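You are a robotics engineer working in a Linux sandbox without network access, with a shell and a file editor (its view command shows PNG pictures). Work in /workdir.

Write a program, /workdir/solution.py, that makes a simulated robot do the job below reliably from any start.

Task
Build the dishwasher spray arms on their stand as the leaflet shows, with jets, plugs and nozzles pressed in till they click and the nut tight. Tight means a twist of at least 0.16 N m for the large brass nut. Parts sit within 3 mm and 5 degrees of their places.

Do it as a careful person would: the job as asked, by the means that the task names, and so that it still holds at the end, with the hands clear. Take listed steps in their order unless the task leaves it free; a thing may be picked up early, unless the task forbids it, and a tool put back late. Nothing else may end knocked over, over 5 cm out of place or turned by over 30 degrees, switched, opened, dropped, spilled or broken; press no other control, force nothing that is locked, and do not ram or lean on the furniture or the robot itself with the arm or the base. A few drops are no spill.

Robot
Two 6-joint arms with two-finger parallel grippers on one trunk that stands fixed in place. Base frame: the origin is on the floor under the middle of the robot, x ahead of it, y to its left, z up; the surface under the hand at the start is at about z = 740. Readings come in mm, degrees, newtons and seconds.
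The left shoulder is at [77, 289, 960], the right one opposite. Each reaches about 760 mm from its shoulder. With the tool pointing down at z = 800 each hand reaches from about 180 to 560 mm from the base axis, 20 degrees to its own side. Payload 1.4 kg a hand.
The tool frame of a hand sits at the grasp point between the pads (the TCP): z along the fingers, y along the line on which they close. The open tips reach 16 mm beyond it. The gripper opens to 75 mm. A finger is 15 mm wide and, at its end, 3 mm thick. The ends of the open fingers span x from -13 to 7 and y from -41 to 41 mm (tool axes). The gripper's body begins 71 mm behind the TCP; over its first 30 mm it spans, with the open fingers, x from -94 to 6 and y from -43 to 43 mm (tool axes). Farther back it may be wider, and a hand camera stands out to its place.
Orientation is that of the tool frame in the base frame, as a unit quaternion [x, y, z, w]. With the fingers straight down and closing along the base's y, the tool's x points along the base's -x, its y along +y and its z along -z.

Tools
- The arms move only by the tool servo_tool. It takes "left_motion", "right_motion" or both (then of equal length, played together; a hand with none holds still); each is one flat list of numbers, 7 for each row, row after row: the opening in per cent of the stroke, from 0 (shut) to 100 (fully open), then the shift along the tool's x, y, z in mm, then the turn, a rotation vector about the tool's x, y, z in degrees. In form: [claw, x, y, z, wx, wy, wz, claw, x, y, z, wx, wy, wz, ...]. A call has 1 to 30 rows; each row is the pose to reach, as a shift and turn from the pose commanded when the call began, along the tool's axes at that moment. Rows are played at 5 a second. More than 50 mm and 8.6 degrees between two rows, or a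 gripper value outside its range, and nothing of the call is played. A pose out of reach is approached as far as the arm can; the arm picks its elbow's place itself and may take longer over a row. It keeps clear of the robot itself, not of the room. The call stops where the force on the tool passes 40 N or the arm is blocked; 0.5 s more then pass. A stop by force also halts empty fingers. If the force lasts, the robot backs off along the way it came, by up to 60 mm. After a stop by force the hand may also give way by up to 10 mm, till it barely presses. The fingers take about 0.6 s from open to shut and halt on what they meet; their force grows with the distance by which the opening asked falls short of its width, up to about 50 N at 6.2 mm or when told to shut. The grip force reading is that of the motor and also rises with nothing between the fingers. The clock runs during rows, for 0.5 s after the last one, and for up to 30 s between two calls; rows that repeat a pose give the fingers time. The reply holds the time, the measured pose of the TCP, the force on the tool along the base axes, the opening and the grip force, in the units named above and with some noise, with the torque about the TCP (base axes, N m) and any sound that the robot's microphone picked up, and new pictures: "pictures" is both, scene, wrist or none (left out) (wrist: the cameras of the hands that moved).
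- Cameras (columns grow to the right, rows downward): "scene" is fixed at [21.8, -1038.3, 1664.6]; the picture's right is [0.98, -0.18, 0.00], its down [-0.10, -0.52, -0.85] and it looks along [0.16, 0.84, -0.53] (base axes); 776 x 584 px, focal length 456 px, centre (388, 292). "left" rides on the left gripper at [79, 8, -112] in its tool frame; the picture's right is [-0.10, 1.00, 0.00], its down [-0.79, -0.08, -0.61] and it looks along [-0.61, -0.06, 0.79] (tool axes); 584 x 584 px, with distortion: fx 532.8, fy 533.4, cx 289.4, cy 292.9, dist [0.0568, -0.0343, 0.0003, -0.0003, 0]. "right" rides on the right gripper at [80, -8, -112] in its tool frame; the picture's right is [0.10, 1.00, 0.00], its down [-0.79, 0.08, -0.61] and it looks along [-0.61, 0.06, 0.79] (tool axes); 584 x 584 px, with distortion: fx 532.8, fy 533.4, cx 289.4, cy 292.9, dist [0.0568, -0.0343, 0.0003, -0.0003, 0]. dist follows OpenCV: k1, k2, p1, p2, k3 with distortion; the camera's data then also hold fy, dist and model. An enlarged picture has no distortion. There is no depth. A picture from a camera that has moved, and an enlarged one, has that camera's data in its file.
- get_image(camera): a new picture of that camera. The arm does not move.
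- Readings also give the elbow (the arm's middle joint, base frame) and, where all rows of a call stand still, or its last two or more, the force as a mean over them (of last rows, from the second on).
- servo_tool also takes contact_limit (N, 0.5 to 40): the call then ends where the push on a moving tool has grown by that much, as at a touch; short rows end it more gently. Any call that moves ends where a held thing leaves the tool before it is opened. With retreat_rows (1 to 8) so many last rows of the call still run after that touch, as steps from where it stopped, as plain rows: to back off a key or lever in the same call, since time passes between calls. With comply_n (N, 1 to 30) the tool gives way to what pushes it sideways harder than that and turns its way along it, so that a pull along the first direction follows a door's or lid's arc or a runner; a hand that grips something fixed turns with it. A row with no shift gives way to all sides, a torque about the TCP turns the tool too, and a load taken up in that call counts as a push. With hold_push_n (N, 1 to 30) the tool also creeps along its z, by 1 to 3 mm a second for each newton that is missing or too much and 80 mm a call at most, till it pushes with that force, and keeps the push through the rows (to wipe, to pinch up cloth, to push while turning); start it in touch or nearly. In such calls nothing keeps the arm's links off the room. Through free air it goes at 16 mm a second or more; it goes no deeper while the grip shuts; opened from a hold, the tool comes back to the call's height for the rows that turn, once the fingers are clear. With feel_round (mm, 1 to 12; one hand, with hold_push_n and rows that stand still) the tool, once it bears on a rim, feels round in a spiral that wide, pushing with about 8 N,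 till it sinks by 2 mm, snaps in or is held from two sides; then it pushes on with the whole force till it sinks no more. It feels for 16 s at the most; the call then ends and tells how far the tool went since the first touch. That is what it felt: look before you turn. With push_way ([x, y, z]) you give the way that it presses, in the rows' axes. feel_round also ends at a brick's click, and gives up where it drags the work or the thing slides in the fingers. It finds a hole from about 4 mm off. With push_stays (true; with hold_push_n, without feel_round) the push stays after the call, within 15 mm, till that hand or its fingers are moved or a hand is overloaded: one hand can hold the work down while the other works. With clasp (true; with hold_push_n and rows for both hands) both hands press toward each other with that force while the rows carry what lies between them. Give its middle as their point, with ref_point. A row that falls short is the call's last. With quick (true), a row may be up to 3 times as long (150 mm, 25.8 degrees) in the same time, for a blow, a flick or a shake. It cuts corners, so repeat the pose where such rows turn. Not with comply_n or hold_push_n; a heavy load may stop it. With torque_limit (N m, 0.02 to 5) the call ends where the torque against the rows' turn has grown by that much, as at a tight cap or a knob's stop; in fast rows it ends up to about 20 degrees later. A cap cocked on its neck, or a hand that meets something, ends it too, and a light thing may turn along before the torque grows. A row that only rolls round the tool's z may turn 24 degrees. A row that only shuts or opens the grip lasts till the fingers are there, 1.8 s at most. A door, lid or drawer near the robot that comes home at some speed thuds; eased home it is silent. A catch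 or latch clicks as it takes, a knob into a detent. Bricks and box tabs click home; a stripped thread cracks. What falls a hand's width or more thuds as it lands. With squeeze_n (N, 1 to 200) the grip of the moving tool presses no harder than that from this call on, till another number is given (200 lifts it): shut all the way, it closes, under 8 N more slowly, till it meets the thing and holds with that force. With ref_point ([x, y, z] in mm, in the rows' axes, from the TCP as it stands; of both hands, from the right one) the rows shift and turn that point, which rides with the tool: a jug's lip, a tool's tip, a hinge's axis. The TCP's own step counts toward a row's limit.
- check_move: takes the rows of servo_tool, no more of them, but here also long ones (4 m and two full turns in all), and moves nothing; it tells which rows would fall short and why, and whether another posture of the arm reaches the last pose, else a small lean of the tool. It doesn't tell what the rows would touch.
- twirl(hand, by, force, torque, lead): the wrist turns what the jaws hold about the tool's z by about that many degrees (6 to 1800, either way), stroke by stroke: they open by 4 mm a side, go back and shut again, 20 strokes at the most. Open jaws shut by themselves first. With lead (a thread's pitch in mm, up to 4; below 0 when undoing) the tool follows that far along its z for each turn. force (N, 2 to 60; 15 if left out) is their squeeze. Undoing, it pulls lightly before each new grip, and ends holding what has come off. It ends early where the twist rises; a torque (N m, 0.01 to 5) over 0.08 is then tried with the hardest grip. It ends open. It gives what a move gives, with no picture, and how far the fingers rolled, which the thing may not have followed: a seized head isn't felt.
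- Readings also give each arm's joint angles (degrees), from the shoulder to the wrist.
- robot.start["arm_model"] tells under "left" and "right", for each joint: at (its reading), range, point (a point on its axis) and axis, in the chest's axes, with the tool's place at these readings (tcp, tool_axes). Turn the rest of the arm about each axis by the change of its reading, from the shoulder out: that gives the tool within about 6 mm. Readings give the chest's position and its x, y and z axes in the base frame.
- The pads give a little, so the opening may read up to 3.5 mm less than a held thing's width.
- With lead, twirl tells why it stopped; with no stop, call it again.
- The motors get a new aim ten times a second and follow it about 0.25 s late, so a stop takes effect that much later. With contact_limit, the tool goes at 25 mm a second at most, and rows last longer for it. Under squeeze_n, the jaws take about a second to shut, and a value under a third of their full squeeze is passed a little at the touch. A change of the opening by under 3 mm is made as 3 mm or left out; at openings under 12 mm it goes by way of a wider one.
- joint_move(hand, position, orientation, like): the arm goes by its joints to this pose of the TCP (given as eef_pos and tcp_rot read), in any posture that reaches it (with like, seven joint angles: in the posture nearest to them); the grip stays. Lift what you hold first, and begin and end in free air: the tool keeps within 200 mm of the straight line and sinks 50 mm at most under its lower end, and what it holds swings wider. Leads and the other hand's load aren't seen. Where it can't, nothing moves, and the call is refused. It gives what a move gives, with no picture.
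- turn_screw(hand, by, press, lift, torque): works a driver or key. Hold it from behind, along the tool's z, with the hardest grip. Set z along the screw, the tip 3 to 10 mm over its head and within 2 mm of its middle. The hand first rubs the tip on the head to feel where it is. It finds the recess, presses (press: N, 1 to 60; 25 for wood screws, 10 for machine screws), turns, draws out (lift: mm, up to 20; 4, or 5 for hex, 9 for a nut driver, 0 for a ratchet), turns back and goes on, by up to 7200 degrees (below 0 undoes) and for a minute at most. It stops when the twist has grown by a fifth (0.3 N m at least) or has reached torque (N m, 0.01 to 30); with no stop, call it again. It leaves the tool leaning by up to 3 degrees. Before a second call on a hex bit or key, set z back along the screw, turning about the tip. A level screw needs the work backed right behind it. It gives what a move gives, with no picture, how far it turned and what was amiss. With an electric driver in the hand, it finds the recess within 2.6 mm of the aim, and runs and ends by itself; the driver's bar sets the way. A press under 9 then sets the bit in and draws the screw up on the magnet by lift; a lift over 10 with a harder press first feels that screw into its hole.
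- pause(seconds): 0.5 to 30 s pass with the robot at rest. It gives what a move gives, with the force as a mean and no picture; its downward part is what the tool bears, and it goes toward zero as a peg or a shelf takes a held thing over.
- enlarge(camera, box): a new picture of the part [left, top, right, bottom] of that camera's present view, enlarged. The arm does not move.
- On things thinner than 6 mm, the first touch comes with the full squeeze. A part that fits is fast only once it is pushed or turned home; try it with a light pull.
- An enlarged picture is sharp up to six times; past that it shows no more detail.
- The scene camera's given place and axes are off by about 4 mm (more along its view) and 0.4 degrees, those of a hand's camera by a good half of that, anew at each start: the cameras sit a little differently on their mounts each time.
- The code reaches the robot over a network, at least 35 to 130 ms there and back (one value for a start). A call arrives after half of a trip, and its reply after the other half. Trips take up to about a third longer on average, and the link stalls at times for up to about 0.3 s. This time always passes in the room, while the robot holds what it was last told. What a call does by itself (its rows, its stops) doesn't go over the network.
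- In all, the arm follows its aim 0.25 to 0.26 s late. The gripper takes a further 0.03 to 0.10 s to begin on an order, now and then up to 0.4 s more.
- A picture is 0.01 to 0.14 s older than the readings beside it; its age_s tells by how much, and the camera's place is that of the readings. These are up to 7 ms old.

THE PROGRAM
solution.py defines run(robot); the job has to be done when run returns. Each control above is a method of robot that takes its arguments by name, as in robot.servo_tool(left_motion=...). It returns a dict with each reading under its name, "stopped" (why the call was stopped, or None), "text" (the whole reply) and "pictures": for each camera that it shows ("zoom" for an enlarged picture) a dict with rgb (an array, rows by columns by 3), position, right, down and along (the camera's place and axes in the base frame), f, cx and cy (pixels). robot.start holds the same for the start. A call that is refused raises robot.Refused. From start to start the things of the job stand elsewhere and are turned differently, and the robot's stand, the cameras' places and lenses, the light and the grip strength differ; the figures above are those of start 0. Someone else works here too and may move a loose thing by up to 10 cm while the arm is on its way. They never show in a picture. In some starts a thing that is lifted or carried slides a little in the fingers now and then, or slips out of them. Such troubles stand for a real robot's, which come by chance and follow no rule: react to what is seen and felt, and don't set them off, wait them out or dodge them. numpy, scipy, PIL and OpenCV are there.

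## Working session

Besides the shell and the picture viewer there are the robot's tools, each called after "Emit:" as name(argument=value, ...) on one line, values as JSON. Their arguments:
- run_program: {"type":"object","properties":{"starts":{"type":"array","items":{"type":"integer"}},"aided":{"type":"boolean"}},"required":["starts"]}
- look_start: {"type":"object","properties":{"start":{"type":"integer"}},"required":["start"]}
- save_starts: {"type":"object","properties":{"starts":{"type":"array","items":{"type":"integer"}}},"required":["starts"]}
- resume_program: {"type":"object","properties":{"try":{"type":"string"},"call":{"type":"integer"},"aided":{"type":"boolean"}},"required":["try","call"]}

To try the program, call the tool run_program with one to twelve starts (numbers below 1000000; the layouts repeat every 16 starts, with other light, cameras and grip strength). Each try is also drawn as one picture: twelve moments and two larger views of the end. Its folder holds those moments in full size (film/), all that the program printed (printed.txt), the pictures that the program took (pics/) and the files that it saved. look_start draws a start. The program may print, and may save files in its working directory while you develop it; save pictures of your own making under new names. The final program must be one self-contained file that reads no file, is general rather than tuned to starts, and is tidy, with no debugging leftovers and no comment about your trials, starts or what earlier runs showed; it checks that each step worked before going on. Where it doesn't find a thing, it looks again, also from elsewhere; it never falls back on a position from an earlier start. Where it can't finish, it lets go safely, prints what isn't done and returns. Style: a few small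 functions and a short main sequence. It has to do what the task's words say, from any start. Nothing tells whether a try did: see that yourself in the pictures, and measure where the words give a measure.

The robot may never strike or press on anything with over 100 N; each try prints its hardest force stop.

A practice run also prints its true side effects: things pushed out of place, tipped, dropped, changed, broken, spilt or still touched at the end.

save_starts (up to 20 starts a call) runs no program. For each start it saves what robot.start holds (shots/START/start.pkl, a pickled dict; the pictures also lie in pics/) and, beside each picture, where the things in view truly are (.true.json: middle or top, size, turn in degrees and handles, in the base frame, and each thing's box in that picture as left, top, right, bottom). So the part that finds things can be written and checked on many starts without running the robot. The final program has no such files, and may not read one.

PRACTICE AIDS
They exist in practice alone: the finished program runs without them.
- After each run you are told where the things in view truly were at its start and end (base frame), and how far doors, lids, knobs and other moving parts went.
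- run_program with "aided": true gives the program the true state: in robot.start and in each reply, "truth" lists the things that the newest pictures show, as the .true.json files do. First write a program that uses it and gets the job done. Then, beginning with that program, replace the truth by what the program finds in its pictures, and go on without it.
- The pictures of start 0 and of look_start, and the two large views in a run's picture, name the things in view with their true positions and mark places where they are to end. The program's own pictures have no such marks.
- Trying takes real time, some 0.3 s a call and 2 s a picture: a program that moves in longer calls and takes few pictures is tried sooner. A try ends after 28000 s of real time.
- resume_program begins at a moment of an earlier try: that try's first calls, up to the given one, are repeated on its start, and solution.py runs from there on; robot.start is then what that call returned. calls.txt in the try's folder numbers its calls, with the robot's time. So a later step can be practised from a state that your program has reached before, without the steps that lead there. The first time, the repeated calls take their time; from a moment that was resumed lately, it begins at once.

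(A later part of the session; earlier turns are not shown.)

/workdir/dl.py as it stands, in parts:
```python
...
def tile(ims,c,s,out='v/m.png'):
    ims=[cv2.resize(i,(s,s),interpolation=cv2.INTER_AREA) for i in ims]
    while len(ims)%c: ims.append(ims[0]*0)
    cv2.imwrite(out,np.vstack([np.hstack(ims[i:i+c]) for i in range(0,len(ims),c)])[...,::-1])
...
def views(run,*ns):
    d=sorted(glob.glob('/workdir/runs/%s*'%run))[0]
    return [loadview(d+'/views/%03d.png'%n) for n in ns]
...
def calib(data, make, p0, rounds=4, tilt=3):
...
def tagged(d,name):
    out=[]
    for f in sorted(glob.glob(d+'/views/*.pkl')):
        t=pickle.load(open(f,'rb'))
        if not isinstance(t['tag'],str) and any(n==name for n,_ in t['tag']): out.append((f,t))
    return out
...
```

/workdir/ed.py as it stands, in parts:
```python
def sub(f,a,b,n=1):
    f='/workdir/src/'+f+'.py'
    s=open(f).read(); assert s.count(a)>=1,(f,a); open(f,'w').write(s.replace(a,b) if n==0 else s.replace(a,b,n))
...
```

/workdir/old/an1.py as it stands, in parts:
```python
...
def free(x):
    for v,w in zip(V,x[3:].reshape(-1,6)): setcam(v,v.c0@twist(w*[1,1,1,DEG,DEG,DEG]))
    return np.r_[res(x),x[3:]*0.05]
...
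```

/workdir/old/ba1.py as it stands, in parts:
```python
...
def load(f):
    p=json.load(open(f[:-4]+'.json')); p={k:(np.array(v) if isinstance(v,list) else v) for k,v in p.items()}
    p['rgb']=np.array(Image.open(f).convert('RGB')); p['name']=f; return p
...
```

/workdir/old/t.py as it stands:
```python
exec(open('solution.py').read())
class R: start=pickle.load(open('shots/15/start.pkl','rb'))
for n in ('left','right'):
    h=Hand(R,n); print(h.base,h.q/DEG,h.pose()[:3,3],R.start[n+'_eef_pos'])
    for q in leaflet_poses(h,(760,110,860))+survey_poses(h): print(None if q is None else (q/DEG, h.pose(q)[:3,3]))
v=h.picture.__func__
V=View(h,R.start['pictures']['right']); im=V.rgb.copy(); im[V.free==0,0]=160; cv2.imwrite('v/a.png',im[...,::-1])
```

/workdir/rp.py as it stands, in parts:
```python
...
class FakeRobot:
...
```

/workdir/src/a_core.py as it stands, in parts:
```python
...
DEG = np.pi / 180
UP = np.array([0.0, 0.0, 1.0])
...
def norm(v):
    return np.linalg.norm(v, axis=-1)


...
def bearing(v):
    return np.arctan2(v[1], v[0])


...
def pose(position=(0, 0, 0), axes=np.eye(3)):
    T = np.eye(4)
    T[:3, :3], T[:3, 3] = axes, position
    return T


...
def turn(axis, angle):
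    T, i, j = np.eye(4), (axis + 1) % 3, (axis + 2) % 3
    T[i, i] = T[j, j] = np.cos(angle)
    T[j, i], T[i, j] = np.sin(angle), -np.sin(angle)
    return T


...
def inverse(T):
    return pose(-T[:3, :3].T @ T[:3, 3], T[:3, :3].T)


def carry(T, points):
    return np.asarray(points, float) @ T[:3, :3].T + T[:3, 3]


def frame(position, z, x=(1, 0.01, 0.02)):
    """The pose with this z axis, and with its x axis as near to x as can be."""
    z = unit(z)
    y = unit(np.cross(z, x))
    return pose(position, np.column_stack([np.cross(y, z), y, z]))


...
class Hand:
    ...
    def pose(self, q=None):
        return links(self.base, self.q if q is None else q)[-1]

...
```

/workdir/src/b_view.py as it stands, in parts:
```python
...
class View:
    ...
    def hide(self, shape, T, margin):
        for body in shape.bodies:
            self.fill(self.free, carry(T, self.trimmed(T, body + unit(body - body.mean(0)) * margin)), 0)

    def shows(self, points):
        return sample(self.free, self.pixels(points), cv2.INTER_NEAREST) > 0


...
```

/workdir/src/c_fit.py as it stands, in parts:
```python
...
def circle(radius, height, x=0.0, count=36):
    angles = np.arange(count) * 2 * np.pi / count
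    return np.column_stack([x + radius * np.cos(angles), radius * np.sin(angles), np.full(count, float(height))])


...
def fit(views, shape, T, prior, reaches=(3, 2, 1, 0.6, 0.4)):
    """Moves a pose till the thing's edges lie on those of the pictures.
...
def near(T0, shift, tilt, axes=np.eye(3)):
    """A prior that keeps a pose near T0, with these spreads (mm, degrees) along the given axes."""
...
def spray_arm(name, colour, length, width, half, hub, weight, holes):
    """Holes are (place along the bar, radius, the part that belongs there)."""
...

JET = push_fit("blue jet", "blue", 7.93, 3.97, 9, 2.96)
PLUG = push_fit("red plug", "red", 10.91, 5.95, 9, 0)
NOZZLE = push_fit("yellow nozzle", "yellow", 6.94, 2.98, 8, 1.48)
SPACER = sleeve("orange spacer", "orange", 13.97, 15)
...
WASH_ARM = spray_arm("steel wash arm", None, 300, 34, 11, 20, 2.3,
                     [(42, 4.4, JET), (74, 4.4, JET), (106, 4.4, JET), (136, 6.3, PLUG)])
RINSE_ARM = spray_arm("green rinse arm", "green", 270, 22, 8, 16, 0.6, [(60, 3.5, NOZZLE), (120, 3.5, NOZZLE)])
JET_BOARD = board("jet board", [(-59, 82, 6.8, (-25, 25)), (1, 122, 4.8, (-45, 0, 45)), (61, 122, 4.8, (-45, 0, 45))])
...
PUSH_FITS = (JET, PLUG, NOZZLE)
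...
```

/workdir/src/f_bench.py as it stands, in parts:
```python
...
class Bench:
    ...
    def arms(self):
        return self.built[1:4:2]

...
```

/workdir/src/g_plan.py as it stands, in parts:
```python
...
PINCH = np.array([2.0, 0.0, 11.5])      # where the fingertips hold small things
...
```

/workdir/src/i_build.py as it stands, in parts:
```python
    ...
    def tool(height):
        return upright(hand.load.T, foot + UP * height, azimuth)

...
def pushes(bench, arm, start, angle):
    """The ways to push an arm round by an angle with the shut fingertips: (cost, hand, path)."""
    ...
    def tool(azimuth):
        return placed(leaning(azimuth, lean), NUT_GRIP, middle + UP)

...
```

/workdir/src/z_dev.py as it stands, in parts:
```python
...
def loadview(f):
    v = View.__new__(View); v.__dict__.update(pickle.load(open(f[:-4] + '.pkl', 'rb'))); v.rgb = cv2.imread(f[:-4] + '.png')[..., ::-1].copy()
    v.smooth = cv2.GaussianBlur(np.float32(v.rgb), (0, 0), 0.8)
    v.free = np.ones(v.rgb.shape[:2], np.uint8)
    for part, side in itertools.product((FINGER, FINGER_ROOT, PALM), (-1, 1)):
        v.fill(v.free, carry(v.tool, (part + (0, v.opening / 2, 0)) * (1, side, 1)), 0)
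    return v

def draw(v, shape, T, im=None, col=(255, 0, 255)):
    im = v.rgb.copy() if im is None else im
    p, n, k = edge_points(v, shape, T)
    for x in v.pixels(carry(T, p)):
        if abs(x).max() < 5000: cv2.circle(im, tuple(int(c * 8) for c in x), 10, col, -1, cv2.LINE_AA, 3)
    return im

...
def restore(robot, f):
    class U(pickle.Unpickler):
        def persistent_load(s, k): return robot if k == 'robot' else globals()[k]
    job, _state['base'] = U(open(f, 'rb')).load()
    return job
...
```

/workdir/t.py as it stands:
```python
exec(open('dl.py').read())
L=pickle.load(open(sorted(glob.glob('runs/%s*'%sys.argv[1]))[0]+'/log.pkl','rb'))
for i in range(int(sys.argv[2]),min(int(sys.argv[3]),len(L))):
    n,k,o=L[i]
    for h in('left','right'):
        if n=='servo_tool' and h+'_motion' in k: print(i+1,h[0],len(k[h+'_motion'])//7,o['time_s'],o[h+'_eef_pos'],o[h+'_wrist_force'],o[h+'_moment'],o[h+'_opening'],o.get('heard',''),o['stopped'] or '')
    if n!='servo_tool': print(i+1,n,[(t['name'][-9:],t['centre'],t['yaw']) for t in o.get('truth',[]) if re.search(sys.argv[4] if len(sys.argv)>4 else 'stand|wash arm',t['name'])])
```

View /workdir/v/m.png

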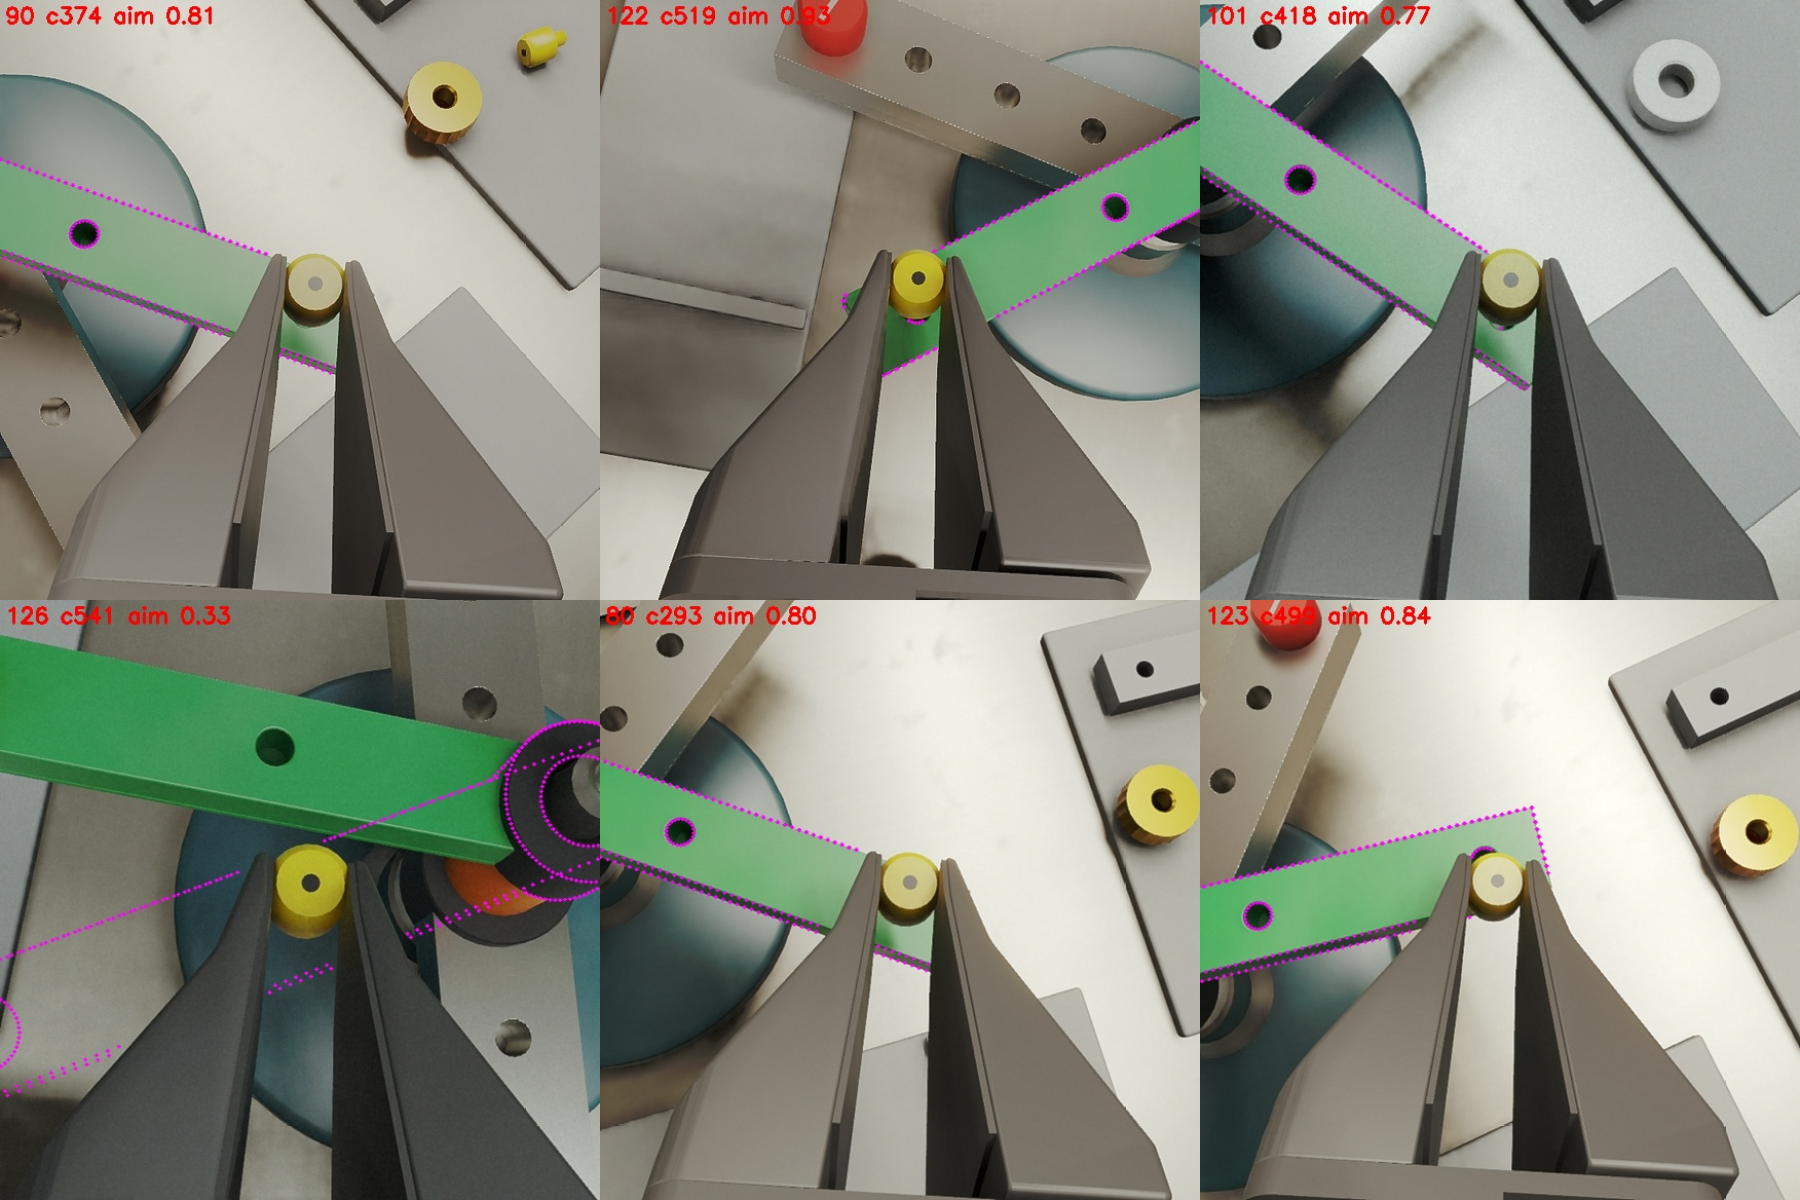

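```bash
cd /workdir; cat > q15.py <<'E'
exec(open('dl.py').read())
a,=views('038_start50',126)
b,=views('038_start54',123)
print(a.rgb.shape)
s=a.rgb.shape[0]/600
c=lambda v,x,y,w:v.rgb[int(y*s):int((y+w)*s),int(x*s):int((x+w)*s)]
tile([cv2.resize(i,(800,800),interpolation=cv2.INTER_CUBIC) for i in (c(a,150,60,220),c(b,180,180,220))],2,800)
E
timeout 300 python q15.py; cat q12.py
```

```text
(584, 584, 3)
exec(open('dl.py').read())
def grab(run,arm,part,n):
    d=glob.glob('runs/%s*'%run)[0]; out=[]
    for f,t in tagged(d,arm.name):
        if len(t['tag'])==2 and t['tag'][0][0]==part.name:
            (pn,P),(an,A)=t['tag']; rel=inverse(A)@P
            hole=min(arm.holes,key=lambda h:norm(h[0]-rel[:3,3]))[0]; off=carry(rel,UP*part.bottom)-hole
            if off[2]>4.5 and norm(off[:2])<5: out.append((f,P,A,off))
    return out[:n]
if __name__=='__main__':
  data=[];dn=[]
  for run in ('038_start48','038_start49','038_start50','038_start54','038_start55'):
    for f,P,A,off in grab(run,RINSE_ARM,NOZZLE,3):
        v=loadview(f[:-4]+'.png'); v.hide(NOZZLE,P,.6); data.append((v,A))
        v=loadview(f[:-4]+'.png'); v.free[:]=1; dn.append((v,P))
  def mk(p):
    s=spray_arm('g','green',2*p[0],2*p[1],8,16,.6,[(60,p[2],NOZZLE),(120,p[2],NOZZLE)]); s.bodies[0][s.bodies[0][:,2]<0,2]=p[3]; return s
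  p,Ts=calib(data,mk,[135,11,3.5,-8],tilt=.5)
  print(np.array([(T-A)[:3,3]@v.camera[:3,2] for T,(v,A) in zip(Ts,data)]))
  ims=[draw(v,mk(p),T,draw(v,NOZZLE,P)) for (v,_),T,(_,P) in zip(data,Ts,dn)][::3]
  ims+=[rectify(v,P,12,24) for v,P in dn[:3]]
  tile(ims,4,500)
```

View /workdir/v/m.png

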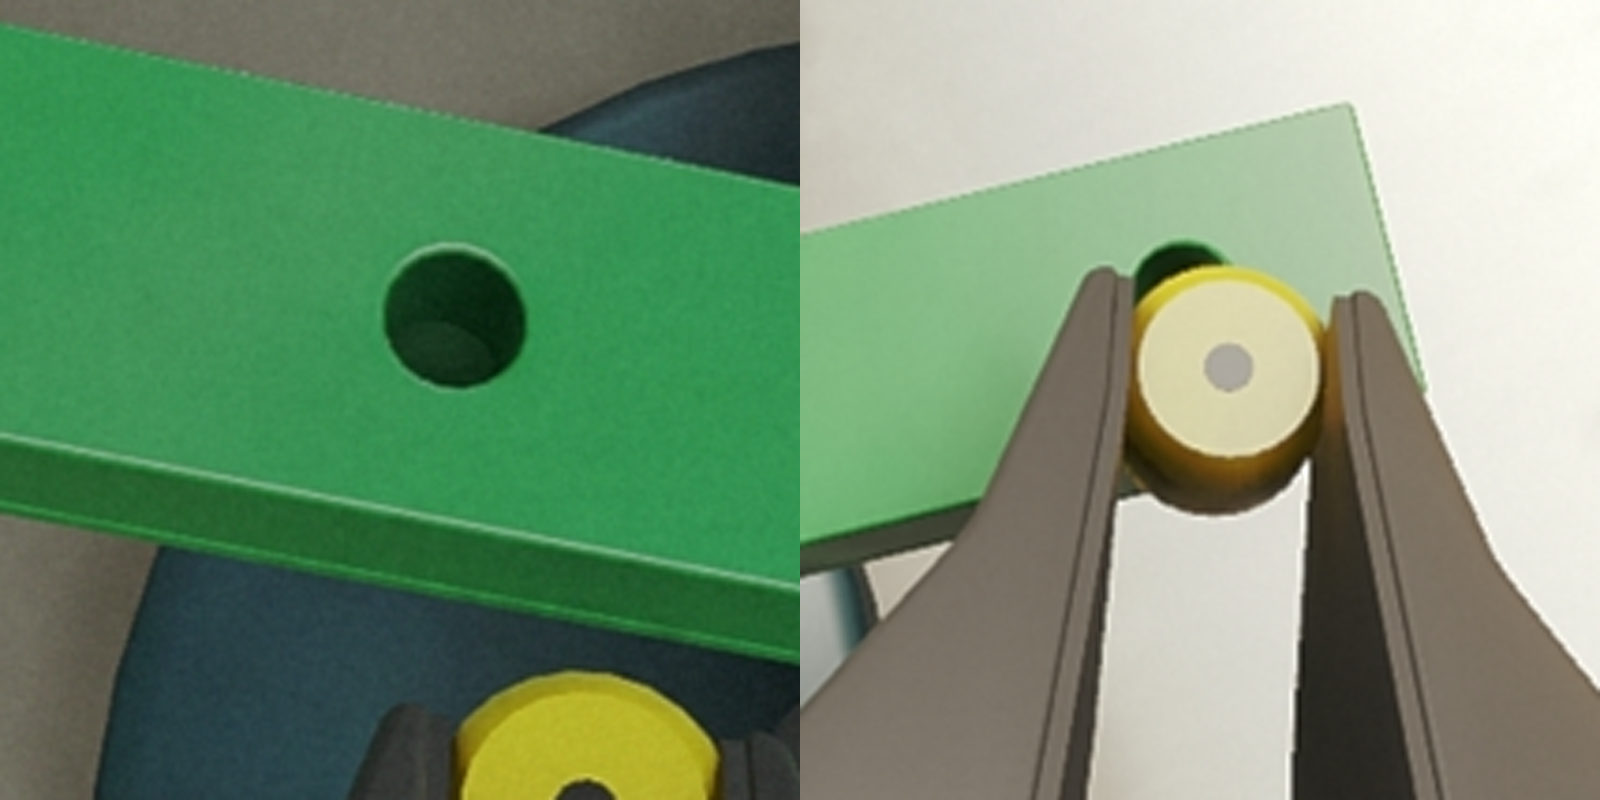

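```bash
cd /workdir; cat > q16.py <<'E'
exec(open('dl.py').read())
def good(arm,part,runs,n):
  data=[]
  for d in runs:
    out=[]
    for f,t in tagged(d,arm.name):
        if len(t['tag'])==2 and t['tag'][0][0] in [p.name for p in part]:
            (pn,P),(an,A)=t['tag']; v=loadview(f[:-4]+'.png'); v.hide({p.name:p for p in part}[pn],P,.6)
            tr_=None
            xs=[h[0] for h,_ in arm.holes if v.shows(carry(A,h+circle(3.5,0))).mean()>.45]
            if len(xs)>=2 and fit([v],arm,A,near(A,(1,1,1),(.3,.3,1)),(.4,))[1]>.75: out.append((v,A))
    data+=out[::max(len(out)//n,1)][:n]
  return data
runs=sorted(glob.glob('runs/038*'))
data=good(RINSE_ARM,[NOZZLE],runs,6); print(len(data))
def mk(p):
    s=spray_arm('g','green',2*p[0],2*p[1],8,16,.6,[(60,p[2],NOZZLE),(120,p[2],NOZZLE)]); s.bodies[0][s.bodies[0][:,2]<0,2]=p[3]; s.bodies[0][:,1]*=p[4]/p[1]; return s
p,Ts=calib(data,mk,[135,11,3.5,-8,11],tilt=.3)
print(np.array([(T-A)[:3,3]@v.camera[:3,2] for T,(v,A) in zip(Ts,data)]))
ims=[draw(v,mk(p),T) for (v,_),T in zip(data,Ts)][:8]
tile(ims,4,450)
data=good(WASH_ARM,[JET,PLUG],runs,3); print(len(data))
def mk(p):
    s=spray_arm('g',None,2*p[0],2*p[1],11,20,.6,[(42,p[2],JET),(74,p[2],JET),(106,p[2],JET),(136,p[5],PLUG)]); s.bodies[0][s.bodies[0][:,2]<0,2]=p[3]; s.bodies[0][:,1]*=p[4]/p[1]; return s
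p,Ts=calib(data,mk,[150,17,4.4,-11,17,6.3],tilt=.3)
print(np.array([(T-A)[:3,3]@v.camera[:3,2] for T,(v,A) in zip(Ts,data)]))
E
timeout 500 python q16.py
```

```text
11
[135.18  10.96   3.62  -7.97  10.95] +- [0.13 0.06 0.01 0.55 0.05] [0.88 0.82 0.93 0.93 0.9  0.89 0.91 0.91 0.9  0.87 0.84]
[-0.01 -0.28  0.44  0.24 -1.85 -0.02 -0.45 -1.1  -1.02  0.53  0.27]
14
[150.07  17.02   4.5  -11.34  17.03   6.49] +- [0.03 0.04 0.01 0.49 0.04 0.01] [0.88 0.84 0.84 0.82 0.83 0.82 0.8  0.95 0.85 0.92 0.91 0.9  0.89 0.93]
[ 0.26  0.02 -0.26  0.12  0.25  0.29  0.89  4.9   2.53  1.02  0.65  0.42  1.38  1.07]
```

View /workdir/v/m.png

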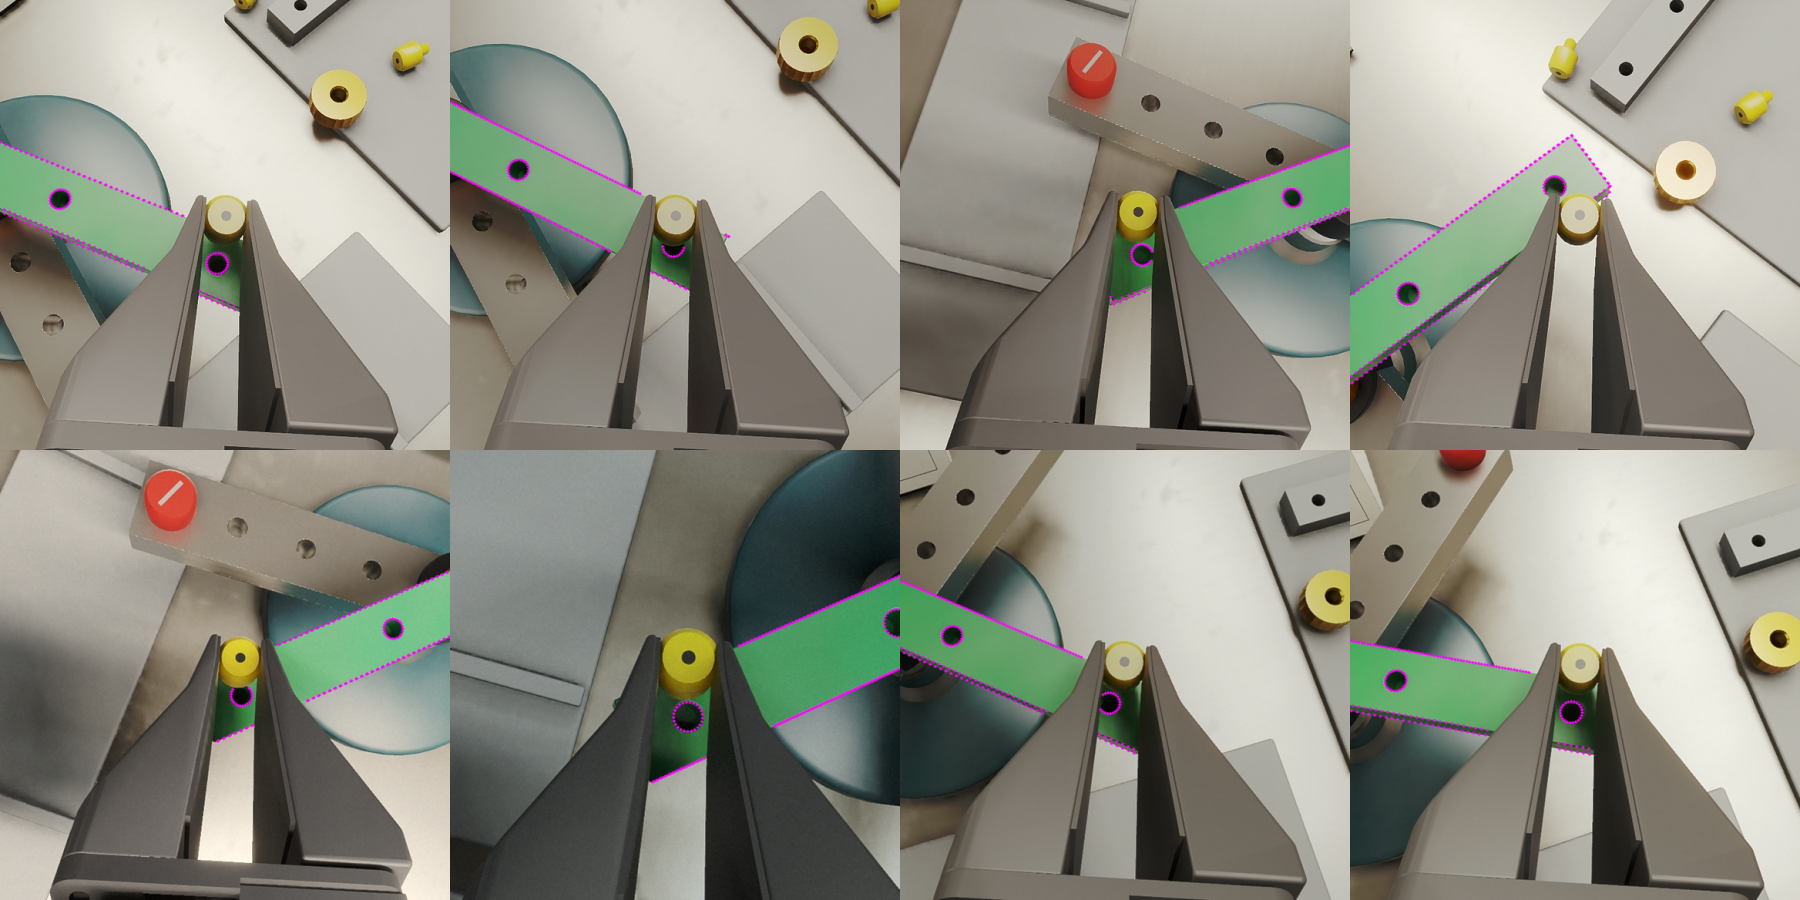

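```bash
cd /workdir; cat > q17.py <<'E'
exec(open('dl.py').read())
for d in ['runs/038_start48','runs/038_start50','runs/038_start54']:
    L=pickle.load(open(d+'/log.pkl','rb')); n=0
    for f,t in tagged(d,'green rinse arm'):
        if len(t['tag'])!=2: continue
        (pn,P),(an,A)=t['tag']
        if 'nozzle' not in pn: continue
        tr_=L[t['call']-1][2].get('truth',[])
        ps=[x for x in tr_ if x['name'].endswith('nozzle') and norm(np.array(x['centre'])-P[:3,3])<15]
        As=[x for x in tr_ if x['name']==an]
        if not ps or not As: continue
        pc=carry(P,UP*-4); x=carry(inverse(A),pc)
        print(d[-2:],t['call'],'part-truth',pc-ps[0]['centre'],'bar-truth',A[:3,3]-As[0]['centre'],'rel',x,'true dz',ps[0]['centre'][2]-As[0]['centre'][2],'r',round(norm((np.array(ps[0]['centre'])-As[0]['centre'])[:2]),1),'pitch',A[2,:2]/DEG,As[0]['tilt'],'held',carry(inverse(t['tool']),P[:3,3]))
        n+=1
        if n>=9: break
E
timeout 500 python q17.py
```

```text
48 374 part-truth [1.35 0.97 0.15] bar-truth [ 2.5  -0.04 -1.74] rel [-120.05    1.09   30.97] true dz 29.0 r 119.6 pitch [0.04 0.16] 0 held [-1.52  0.28 14.36]
48 379 part-truth [2.13 2.07 0.66] bar-truth [ 3.31  0.21 -0.96] rel [-119.21    4.48   17.68] true dz 16.0 r 119.2 pitch [0.04 0.21] 0 held [-1.48  0.3  14.22]
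48 384 part-truth [1.44 1.51 0.23] bar-truth [ 2.98  0.21 -1.5 ] rel [-118.68  -10.43   17.87] true dz 16.0 r 118.5 pitch [0.04 0.31] 0 held [-1.56  0.29 14.39]
48 389 part-truth [2.5  0.83 1.9 ] bar-truth [ 2.71 -0.78 -0.86] rel [-118.33   -5.05   16.88] true dz 14.0 r 119.0 pitch [0.05 0.22] 1 held [-1.45  0.29 14.19]
48 394 part-truth [1.79 1.25 0.82] bar-truth [ 2.94  0.16 -0.85] rel [-119.72    0.29   16.75] true dz 15.0 r 119.1 pitch [0.04 0.29] 0 held [-1.47  0.33 14.21]
48 399 part-truth [1.84 1.52 1.15] bar-truth [ 2.82 -0.02 -1.08] rel [-119.38    0.8    17.29] true dz 15.0 r 119.1 pitch [0.03 0.36] 0 held [-1.36  0.3  14.05]
48 403 part-truth [2.05 0.08 1.33] bar-truth [ 2.88 -0.83 -1.5 ] rel [-119.11    0.98   16.86] true dz 14.0 r 118.7 pitch [0.02 0.44] 0 held [-1.39  0.31 14.1 ]
48 415 part-truth [2.68 1.05 0.56] bar-truth [ 2.82 -0.46 -0.95] rel [-120.51    7.2    23.57] true dz 22.0 r 121.2 pitch [0.03 0.09] 0 held [-1.64  0.34 14.65]
48 417 part-truth [1.13 0.87 0.16] bar-truth [ 2.37 -0.65 -1.16] rel [-118.49    0.33   18.39] true dz 17.0 r 118.1 pitch [0.04 0.16] 0 held [-1.49  0.32 14.22]
50 418 part-truth [ 1.73 -0.57  0.01] bar-truth [ 2.22 -0.41 -2.99] rel [119.08  -1.23  32.1 ] true dz 29.0 r 118.6 pitch [-0.05 -0.17] 0 held [-1.93  0.23 15.9 ]
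50 423 part-truth [ 1.94 -0.46  0.36] bar-truth [ 2.77 -0.98 -2.75] rel [120.33  -5.77  19.17] true dz 16.0 r 119.9 pitch [-0.04 -0.28] 0 held [-1.81  0.25 15.74]
50 428 part-truth [ 1.36 -0.8   0.17] bar-truth [ 2.03 -1.08 -3.1 ] rel [118.67  -8.84  17.27] true dz 14.0 r 118.5 pitch [-0.03 -0.37] 0 held [-1.94  0.32 16.02]
50 433 part-truth [ 1.05 -0.6   0.03] bar-truth [ 2.22 -0.68 -3.04] rel [118.89  -6.85  17.05] true dz 14.0 r 118.1 pitch [-0.02 -0.45] 0 held [-1.93  0.29 15.98]
50 438 part-truth [ 1.95 -0.66 -0.15] bar-truth [ 2.88 -1.05 -3.54] rel [120.05  -3.33  17.43] true dz 14.0 r 119.5 pitch [-0.04 -0.53] 0 held [-1.76  0.25 15.63]
50 443 part-truth [ 2.21 -1.08 -0.04] bar-truth [ 2.47 -1.32 -3.82] rel [118.49  -7.02  18.83] true dz 15.0 r 118.6 pitch [-0.05 -0.58] 0 held [-1.76  0.27 15.58]
50 447 part-truth [ 2.   -0.18  0.3 ] bar-truth [ 3.32 -0.92 -3.91] rel [119.37  -3.62  17.34] true dz 13.0 r 118.7 pitch [-0.08 -0.61] 0 held [-1.73  0.27 15.55]
50 471 part-truth [ 2.45  0.43 -0.67] bar-truth [ 2.2   0.51 -2.85] rel [61.12  0.86 33.18] true dz 31.0 r 61.3 pitch [-0.    0.03] 0 held [ 0.2   0.3  14.18]
50 476 part-truth [ 0.9   0.92 -0.41] bar-truth [ 1.21  0.91 -4.24] rel [60.15  0.72 20.87] true dz 17.0 r 59.9 pitch [-0.03  0.02] 0 held [ 0.27  0.27 14.07]
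54 293 part-truth [ 2.11 -2.31  0.31] bar-truth [ 2.26 -2.33 -1.69] rel [-120.02    2.27   31.11] true dz 29.0 r 120.0 pitch [0.05 0.15] 0 held [-2.48  0.28 15.83]
54 298 part-truth [ 2.16 -3.23 -0.  ] bar-truth [ 2.66 -3.21 -1.12] rel [-120.91   -9.83   16.29] true dz 15.0 r 121.0 pitch [0.06 0.26] 0 held [-2.67  0.28 16.29]
54 303 part-truth [ 1.79 -2.37  1.12] bar-truth [ 3.14 -2.69 -1.76] rel [-121.99   -1.51   19.02] true dz 16.0 r 121.4 pitch [0.06 0.36] 0 held [-2.22  0.15 15.34]
54 308 part-truth [ 2.12 -3.08  1.08] bar-truth [ 3.02 -3.82 -1.54] rel [-119.8     6.33   16.72] true dz 14.0 r 120.0 pitch [0.07 0.45] 0 held [-1.95  0.11 14.88]
54 313 part-truth [ 2.58 -3.7  -0.29] bar-truth [ 3.42 -4.35 -1.86] rel [-121.47    4.79   15.72] true dz 14.0 r 121.6 pitch [0.1  0.53] 0 held [-2.52  0.26 16.29]
54 318 part-truth [ 2.24 -4.12 -0.08] bar-truth [ 4.09 -4.17 -2.27] rel [-122.46    1.57   18.42] true dz 16.0 r 121.5 pitch [0.12 0.64] 0 held [-2.25  0.17 15.4 ]
54 321 part-truth [ 3.44 -4.57  0.18] bar-truth [ 5.29 -6.12 -4.65] rel [-121.29    6.41   19.27] true dz 14.0 r 121.8 pitch [0.24 0.66] 0 held [-2.46  0.22 15.92]
54 334 part-truth [ 1.19 -2.66  0.9 ] bar-truth [ 2.72 -2.96 -2.13] rel [-124.09   12.15   17.1 ] true dz 14.0 r 124.2 pitch [0.04 0.13] 0 held [-2.18  0.18 15.53]
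54 339 part-truth [ 0.75 -3.06  0.01] bar-truth [ 1.81 -3.03 -3.8 ] rel [-121.7     2.19   17.92] true dz 14.0 r 121.2 pitch [0.06 0.24] 0 held [-2.17  0.16 15.3 ]
```

```bash
cd /workdir; grep -h "=====" runs/038_start48/notes.txt runs/038_start54/notes.txt; tail -1 runs/038_start48/notes.txt; cat ed.py
```

```text
[0 0s] ===== 0 calibrating at the leaflet cpu 0
[30 84s] ===== 1 finding the parts cpu 16
[77 311s] ===== 2 the lower ring cpu 68
[97 354s] ===== 3 the wash arm cpu 72
[115 385s] ===== 4 jet 1 cpu 77
[248 578s] ===== 10 plug 1 cpu 97
[282 619s] ===== 11 plug 2 cpu 100
[324 694s] ===== 12 the spacer cpu 107
[343 727s] ===== 13 the rinse arm cpu 111
[362 758s] ===== 14 nozzle 1 cpu 115
[0 0s] ===== 0 calibrating at the leaflet cpu 0
[30 92s] ===== 1 finding the parts cpu 14
[85 317s] ===== 2 the lower ring cpu 71
[108 355s] ===== 3 the wash arm cpu 75
[126 385s] ===== 4 jet 1 cpu 80
[162 439s] ===== 10 plug 1 cpu 84
[196 489s] ===== 11 plug 2 cpu 89
[236 546s] ===== 12 the spacer cpu 93
[255 577s] ===== 13 the rinse arm cpu 97
[275 607s] ===== 14 nozzle 1 cpu 102

def sub(f,a,b,n=1):
    f='/workdir/src/'+f+'.py'
    s=open(f).read(); assert s.count(a)>=1,(f,a); open(f,'w').write(s.replace(a,b) if n==0 else s.replace(a,b,n))
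def span(f,a,b,new):
    f='/workdir/src/'+f+'.py'
    s=open(f).read(); i=s.index(a); j=s.index(b,i+1) if b else len(s); open(f,'w').write(s[:i]+new+s[j:])
```

```bash
cd /workdir; python - <<'E'
from ed import *
sub('c_fit','"blue", 7.93, 3.97, 9, 2.96','"blue", 7.99, 4, 9, 2.98')
sub('c_fit','"red", 10.91, 5.95, 9, 0','"red", 10.99, 6, 9, 0')
sub('c_fit','"yellow", 6.94, 2.98, 8, 1.48','"yellow", 7.03, 3, 8, 1.5')
sub('c_fit','[(42, 4.4, JET), (74, 4.4, JET), (106, 4.4, JET), (136, 6.3, PLUG)]','[(42, 4.5, JET), (74, 4.5, JET), (106, 4.5, JET), (136, 6.5, PLUG)]')
sub('c_fit','270, 22, 8, 16, 0.6, [(60, 3.5, NOZZLE), (120, 3.5, NOZZLE)]','270, 21.85, 8, 16, 0.6, [(60, 3.6, NOZZLE), (120, 3.6, NOZZLE)]')
E
cat > q18.py <<'E'
exec(open('dl.py').read())
SHP={s.name:s for s in (*PUSH_FITS,WASH_ARM,RINSE_ARM)}
for d in ['runs/038_start48','runs/038_start50','runs/038_start54']:
    L=pickle.load(open(d+'/log.pkl','rb')); rows={}
    for f in sorted(glob.glob(d+'/views/*.pkl')):
        t=pickle.load(open(f,'rb'))
        if isinstance(t['tag'],str) or len(t['tag'])!=2: continue
        (pn,P),(an,A)=t['tag']
        if 'arm' not in an: continue
        tr_=L[t['call']-1][2].get('truth',[])
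        ps=[x for x in tr_ if x['name'].endswith(pn.split()[-1]) and norm(np.array(x['centre'])-P[:3,3])<15]
        As=[x for x in tr_ if x['name']==an]
        if not ps or not As or As[0]['tilt']>0: continue
        key=(pn,carry(inverse(A),P[:3,3])[2]>27)
        if len(rows.get(key,[]))>=10: continue
        v=loadview(f[:-4]+'.png'); free=v.free.copy(); v.free[:]=1; sh=SHP[pn]
        P,s=fit([v],sh,P,near(P,(2,.8,2),(1,4,1),v.tool[:3,:3]),(1,.6,.4,.3)); v.free=free; v.hide(sh,P,.6)
        level=frame(A[:3,3],UP,A[:3,0])
        A,s2=fit([v],SHP[an],level,near(level,(.6,.6,1),(.1,.1,.75),level[:3,:3]),(1,.6,.4,.3))
        pc=carry(P,UP*(sh.top+sh.bottom)/2)
        rows.setdefault(key,[]).append(np.r_[carry(inverse(A),pc)[2]-(ps[0]['centre'][2]-As[0]['centre'][2]),(A[:3,3]-As[0]['centre'])[2],s,s2])
    for k,v in sorted(rows.items()): print(d[5:],k,len(v),np.mean(v,0),np.std(v,0)[:2])
E
timeout 500 python q18.py
```

```text
038_start48 ('blue jet', np.False_) 10 [-0.02 -2.05  0.81  0.76] [0.23 0.29]
038_start48 ('blue jet', np.True_) 3 [-0.6  -2.26  0.83  0.8 ] [0.28 0.39]
038_start48 ('red plug', np.False_) 5 [-0.14 -1.41  0.79  0.78] [0.34 0.36]
038_start48 ('red plug', np.True_) 2 [-0.31 -1.12  0.82  0.76] [0.12 0.38]
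038_start48 ('yellow nozzle', np.False_) 10 [-0.34 -0.75  0.83  0.88] [0.4  0.23]
038_start48 ('yellow nozzle', np.True_) 6 [-0.42 -1.14  0.85  0.89] [0.53 0.6 ]
038_start50 ('blue jet', np.False_) 5 [-0.01 -2.18  0.76  0.71] [0.35 0.29]
038_start50 ('blue jet', np.True_) 2 [-0.27 -0.75  0.78  0.79] [0.03 0.46]
038_start50 ('red plug', np.False_) 10 [-0.31 -0.97  0.72  0.73] [0.21 0.62]
038_start50 ('red plug', np.True_) 5 [-0.14 -1.24  0.77  0.75] [0.43 0.62]
038_start50 ('yellow nozzle', np.False_) 10 [ 1.27 -3.05  0.8   0.72] [0.67 0.67]
038_start50 ('yellow nozzle', np.True_) 7 [ 0.64 -2.39  0.8   0.8 ] [0.34 0.37]
038_start54 ('blue jet', np.False_) 4 [0.06 0.07 0.74 0.66] [0.28 0.17]
038_start54 ('blue jet', np.True_) 1 [ 1.34 -0.18  0.76  0.67] [0. 0.]
038_start54 ('red plug', np.False_) 5 [ 0.42 -0.41  0.73  0.56] [0.42 1.55]
038_start54 ('red plug', np.True_) 5 [ 0.   -1.13  0.74  0.52] [0.31 1.69]
038_start54 ('yellow nozzle', np.False_) 10 [ 0.37 -1.84  0.8   0.86] [1.04 1.  ]
038_start54 ('yellow nozzle', np.True_) 5 [-0.44 -2.06  0.83  0.85] [0.27 0.51]
```

```bash
cd /workdir; grep -n "TROUBLE" runs/038_start5[0235]/notes.txt | cut -c1-140 | head -30; sed -n '/===== 11/,/===== 12/p' runs/038_start50/notes.txt | cut -c1-150 | grep -v "^\[.*load\|push\|landing" | head -60
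```

```text
runs/038_start50/notes.txt:194:[303 647s] TROUBLE the steel wash arm does not turn as it should
runs/038_start50/notes.txt:359:[549 1050s] TROUBLE a yellow nozzle does not click in
runs/038_start50/notes.txt:364:[558 1073s] TROUBLE the stand was not found
runs/038_start50/notes.txt:449:[663 1390s] TROUBLE a yellow nozzle does not click in
runs/038_start52/notes.txt:129:[206 515s] TROUBLE no place was found for the red plug
runs/038_start52/notes.txt:144:[305 766s] TROUBLE no red plug was found
runs/038_start52/notes.txt:155:[400 1019s] TROUBLE no red plug was found
runs/038_start52/notes.txt:169:[500 1333s] TROUBLE no red plug was found
runs/038_start53/notes.txt:61:[100 367s] TROUBLE no way was found to take the steel wash arm
runs/038_start53/notes.txt:64:[103 375s] TROUBLE no way was found to take the steel wash arm
runs/038_start53/notes.txt:67:[105 379s] TROUBLE no way was found to take the steel wash arm
runs/038_start53/notes.txt:70:[107 382s] TROUBLE no way was found to take the steel wash arm
runs/038_start53/notes.txt:73:[109 387s] TROUBLE no way was found to take the steel wash arm
runs/038_start55/notes.txt:75:[125 383s] TROUBLE the right arm cannot reach that far
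runs/038_start55/notes.txt:84:[130 401s] TROUBLE the right arm cannot reach that far
runs/038_start55/notes.txt:93:[136 420s] TROUBLE the right arm cannot reach that far
runs/038_start55/notes.txt:102:[141 438s] TROUBLE the right arm cannot reach that far
runs/038_start55/notes.txt:111:[146 456s] TROUBLE the right arm cannot reach that far
runs/038_start55/notes.txt:289:[436 904s] TROUBLE a yellow nozzle does not click in
runs/038_start55/notes.txt:304:    note('TROUBLE', trouble); count_trouble()  #D
runs/038_start55/notes.txt:307:    if _state['troubles'] > TROUBLES: raise KeyboardInterrupt('too many troubles')
[269 559s] ===== 11 plug 2 cpu 90
[269 559s] holes [7] 165 [0.27]
[269 559s] swing 152.24 317.24
[275 579s] angle steel wash arm -98.04 [-0.11  0.1  -2.78] 0.78
[275 579s] colours [1.   0.45] [0. 0.]
[275 579s] swing -98.04 317.24
[279 589s] angle steel wash arm -79.84 [ 0.51  0.84 -2.43] 0.77
[279 589s] colours [1.   0.48] [0. 0.]
[279 589s] swing -79.84 317.24
[283 598s] angle steel wash arm -80.14 [ 0.57  0.94 -2.61] 0.77
[283 598s] colours [1.   0.48] [0. 0.]
[283 598s] swing -80.14 317.24
[287 608s] angle steel wash arm -78.01 [ 0.4  1.1 -2.5] 0.78
[287 608s] colours [1.   0.51] [0. 0.]
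[287 608s] swing -78.01 317.24
[291 618s] angle steel wash arm -80.56 [ 0.35  1.09 -2.61] 0.77
[291 618s] colours [1.   0.45] [0. 0.]
[291 618s] swing -80.56 317.24
[295 628s] angle steel wash arm -82.45 [ 0.35  1.19 -2.72] 0.77
[295 628s] colours [1.   0.44] [0. 0.]
[295 628s] swing -82.45 317.24
[299 638s] angle steel wash arm -79.27 [ 0.39  0.86 -2.69] 0.78
[299 638s] colours [1.   0.44] [0. 0.]
[299 638s] swing -79.27 317.24
[303 647s] angle steel wash arm -80.78 [ 0.7   1.   -2.41] 0.77
[303 647s] colours [1.   0.43] [0. 0.]
[303 647s] TROUBLE the steel wash arm does not turn as it should
[305 651s] find stand 0.56
[305 653s] angle steel wash arm -80.78 [ 0.41  0.2  -2.82] 0.74
[305 653s] colours [0.33 0.13] [0. 0.]
[305 653s] holes [0.5]
[305 653s] direct red plug [613.12 264.08 755.07] 1.35 left
[308 659s] refit red plug [614.1  263.92 753.09] [ 0.98 -0.17 -1.98] [ 0.17  0.21 -0.42] 0.96
[312 663s] gripped left 0.87 20.6 [-1.46 -0.13 -0.52]
[314 666s] setting left 0.4 -33.87
[317 675s] measure [ 0.66 -1.64 16.89] [0.17 0.76] [ 2.02  0.34 -2.09] [-0.    0.05 57.3 ] 0.61
[322 680s] measure [-0.86 -0.06  2.06] [-1.84  0.17] [ 2.84 -2.24 -1.14] [ 0.01  0.01 57.3 ] 0.69
[327 685s] measure [1.05 1.11 2.03] [-2.57 -0.39] [ 2.53 -2.87 -1.37] [ 0.01 -0.   57.3 ] 0.75
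[331 689s] measure [1.5  1.2  1.91] [-2.41  0.01] [ 2.5  -2.86 -1.03] [ 0.01 -0.02 57.3 ] 0.75
[335 692s] measure [1.33 0.99 2.28] [-2.58 -0.2 ] [ 2.22 -3.41 -1.13] [ 0.02 -0.04 57.3 ] 0.77
[339 696s] measure [1.81 1.11 2.34] [-2.67  0.07] [ 2.39 -3.08 -1.23] [ 0.02 -0.04 57.3 ] 0.75
[344 701s] measure [2.11 1.54 2.92] [-2.64  0.03] [ 2.53 -2.76 -1.18] [ 0.02 -0.05 57.3 ] 0.73
[351 709s] TEXT heard: snap
[354 713s] CHECKPOINT 12 call 354
[354 713s] ===== 12 the spacer cpu 114
```

```bash
cd /workdir; python t.py 038_start50 279 288 'wash arm$' | cut -c1-220; cat > q19.py <<'E'
exec(open('rp.py').read())
d='runs/038_start50'; R=FakeRobot(d); B,_=restore(R,d+'/cp_11.pkl')
arm=B.arms()[0]; arm.T=pose(arm.place)@turn(2,-80*DEG)
for c,h,p in pushes(B,arm,-80*DEG,37*DEG):
    P=[carry(h.pose(q),PINCH+(0,0,3))-arm.place for q in p]
    print(round(c,2),h.name,[round(bearing(x)/DEG) for x in P[3:-4]],P[5],h.pose(p[5])[:3,2])
E
timeout 200 python q19.py
```

```text
280 r 7 437.6 [567.4, -95.6, 868.2] [-0.5, 0.3, 2.1] [-0.04, 0.14, -0.08] 0.0  
281 r 21 442.4 [626.1, -86.6, 868.0] [0.4, 0.5, -3.2] [0.03, -0.1, -0.02] 0.0  
282 r 7 444.4 [490.6, -62.3, 920.7] [5.5, 2.3, -0.3] [0.1, -0.1, 0.08] 74.8  
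283 get_image [(' wash arm', [590.0, -2.0, 801.0], 100.0)]
284 r 7 448.8 [567.1, -93.7, 867.6] [-0.2, 0.8, 3.6] [-0.08, 0.14, -0.08] 0.0  
285 r 21 453.6 [627.1, -86.3, 868.9] [0.6, 0.1, -2.8] [0.03, -0.1, -0.06] 0.0  
286 r 7 455.8 [492.2, -61.5, 921.8] [8.0, 3.2, -0.1] [0.08, -0.06, 0.12] 74.8  
287 get_image [(' wash arm', [590.0, -2.0, 801.0], 102.0)]
288 r 7 459.9 [570.4, -95.0, 867.3] [-0.1, 1.0, 2.8] [-0.05, 0.1, -0.11] 0.0  
1.6 left [80, 80, 84, 89, 93, 97, 102, 106, 110, 114, 119, 123] [ 8.94 89.56  7.  ] [ 0.24 -0.66 -0.71]
1.3 left [77, 77, 81, 85, 90, 94, 98, 102, 106, 110, 115, 119, 123] [13.8  88.94  7.  ] [ 0.61 -0.35 -0.71]
1.18 left [77, 77, 81, 86, 90, 95, 99, 104, 108, 113, 117, 122] [13.38 89.    7.  ] [ 0.7   0.12 -0.71]
1.35 right [-100, -100, -96, -91, -87, -83, -78, -74, -70, -66, -61, -57] [ -8.94 -89.56   7.  ] [ 0.7  -0.13 -0.71]
1.14 right [-100, -100, -96, -91, -87, -83, -78, -74, -70, -66, -61, -57] [ -8.94 -89.56   7.  ] [ 0.61  0.35 -0.71]
```

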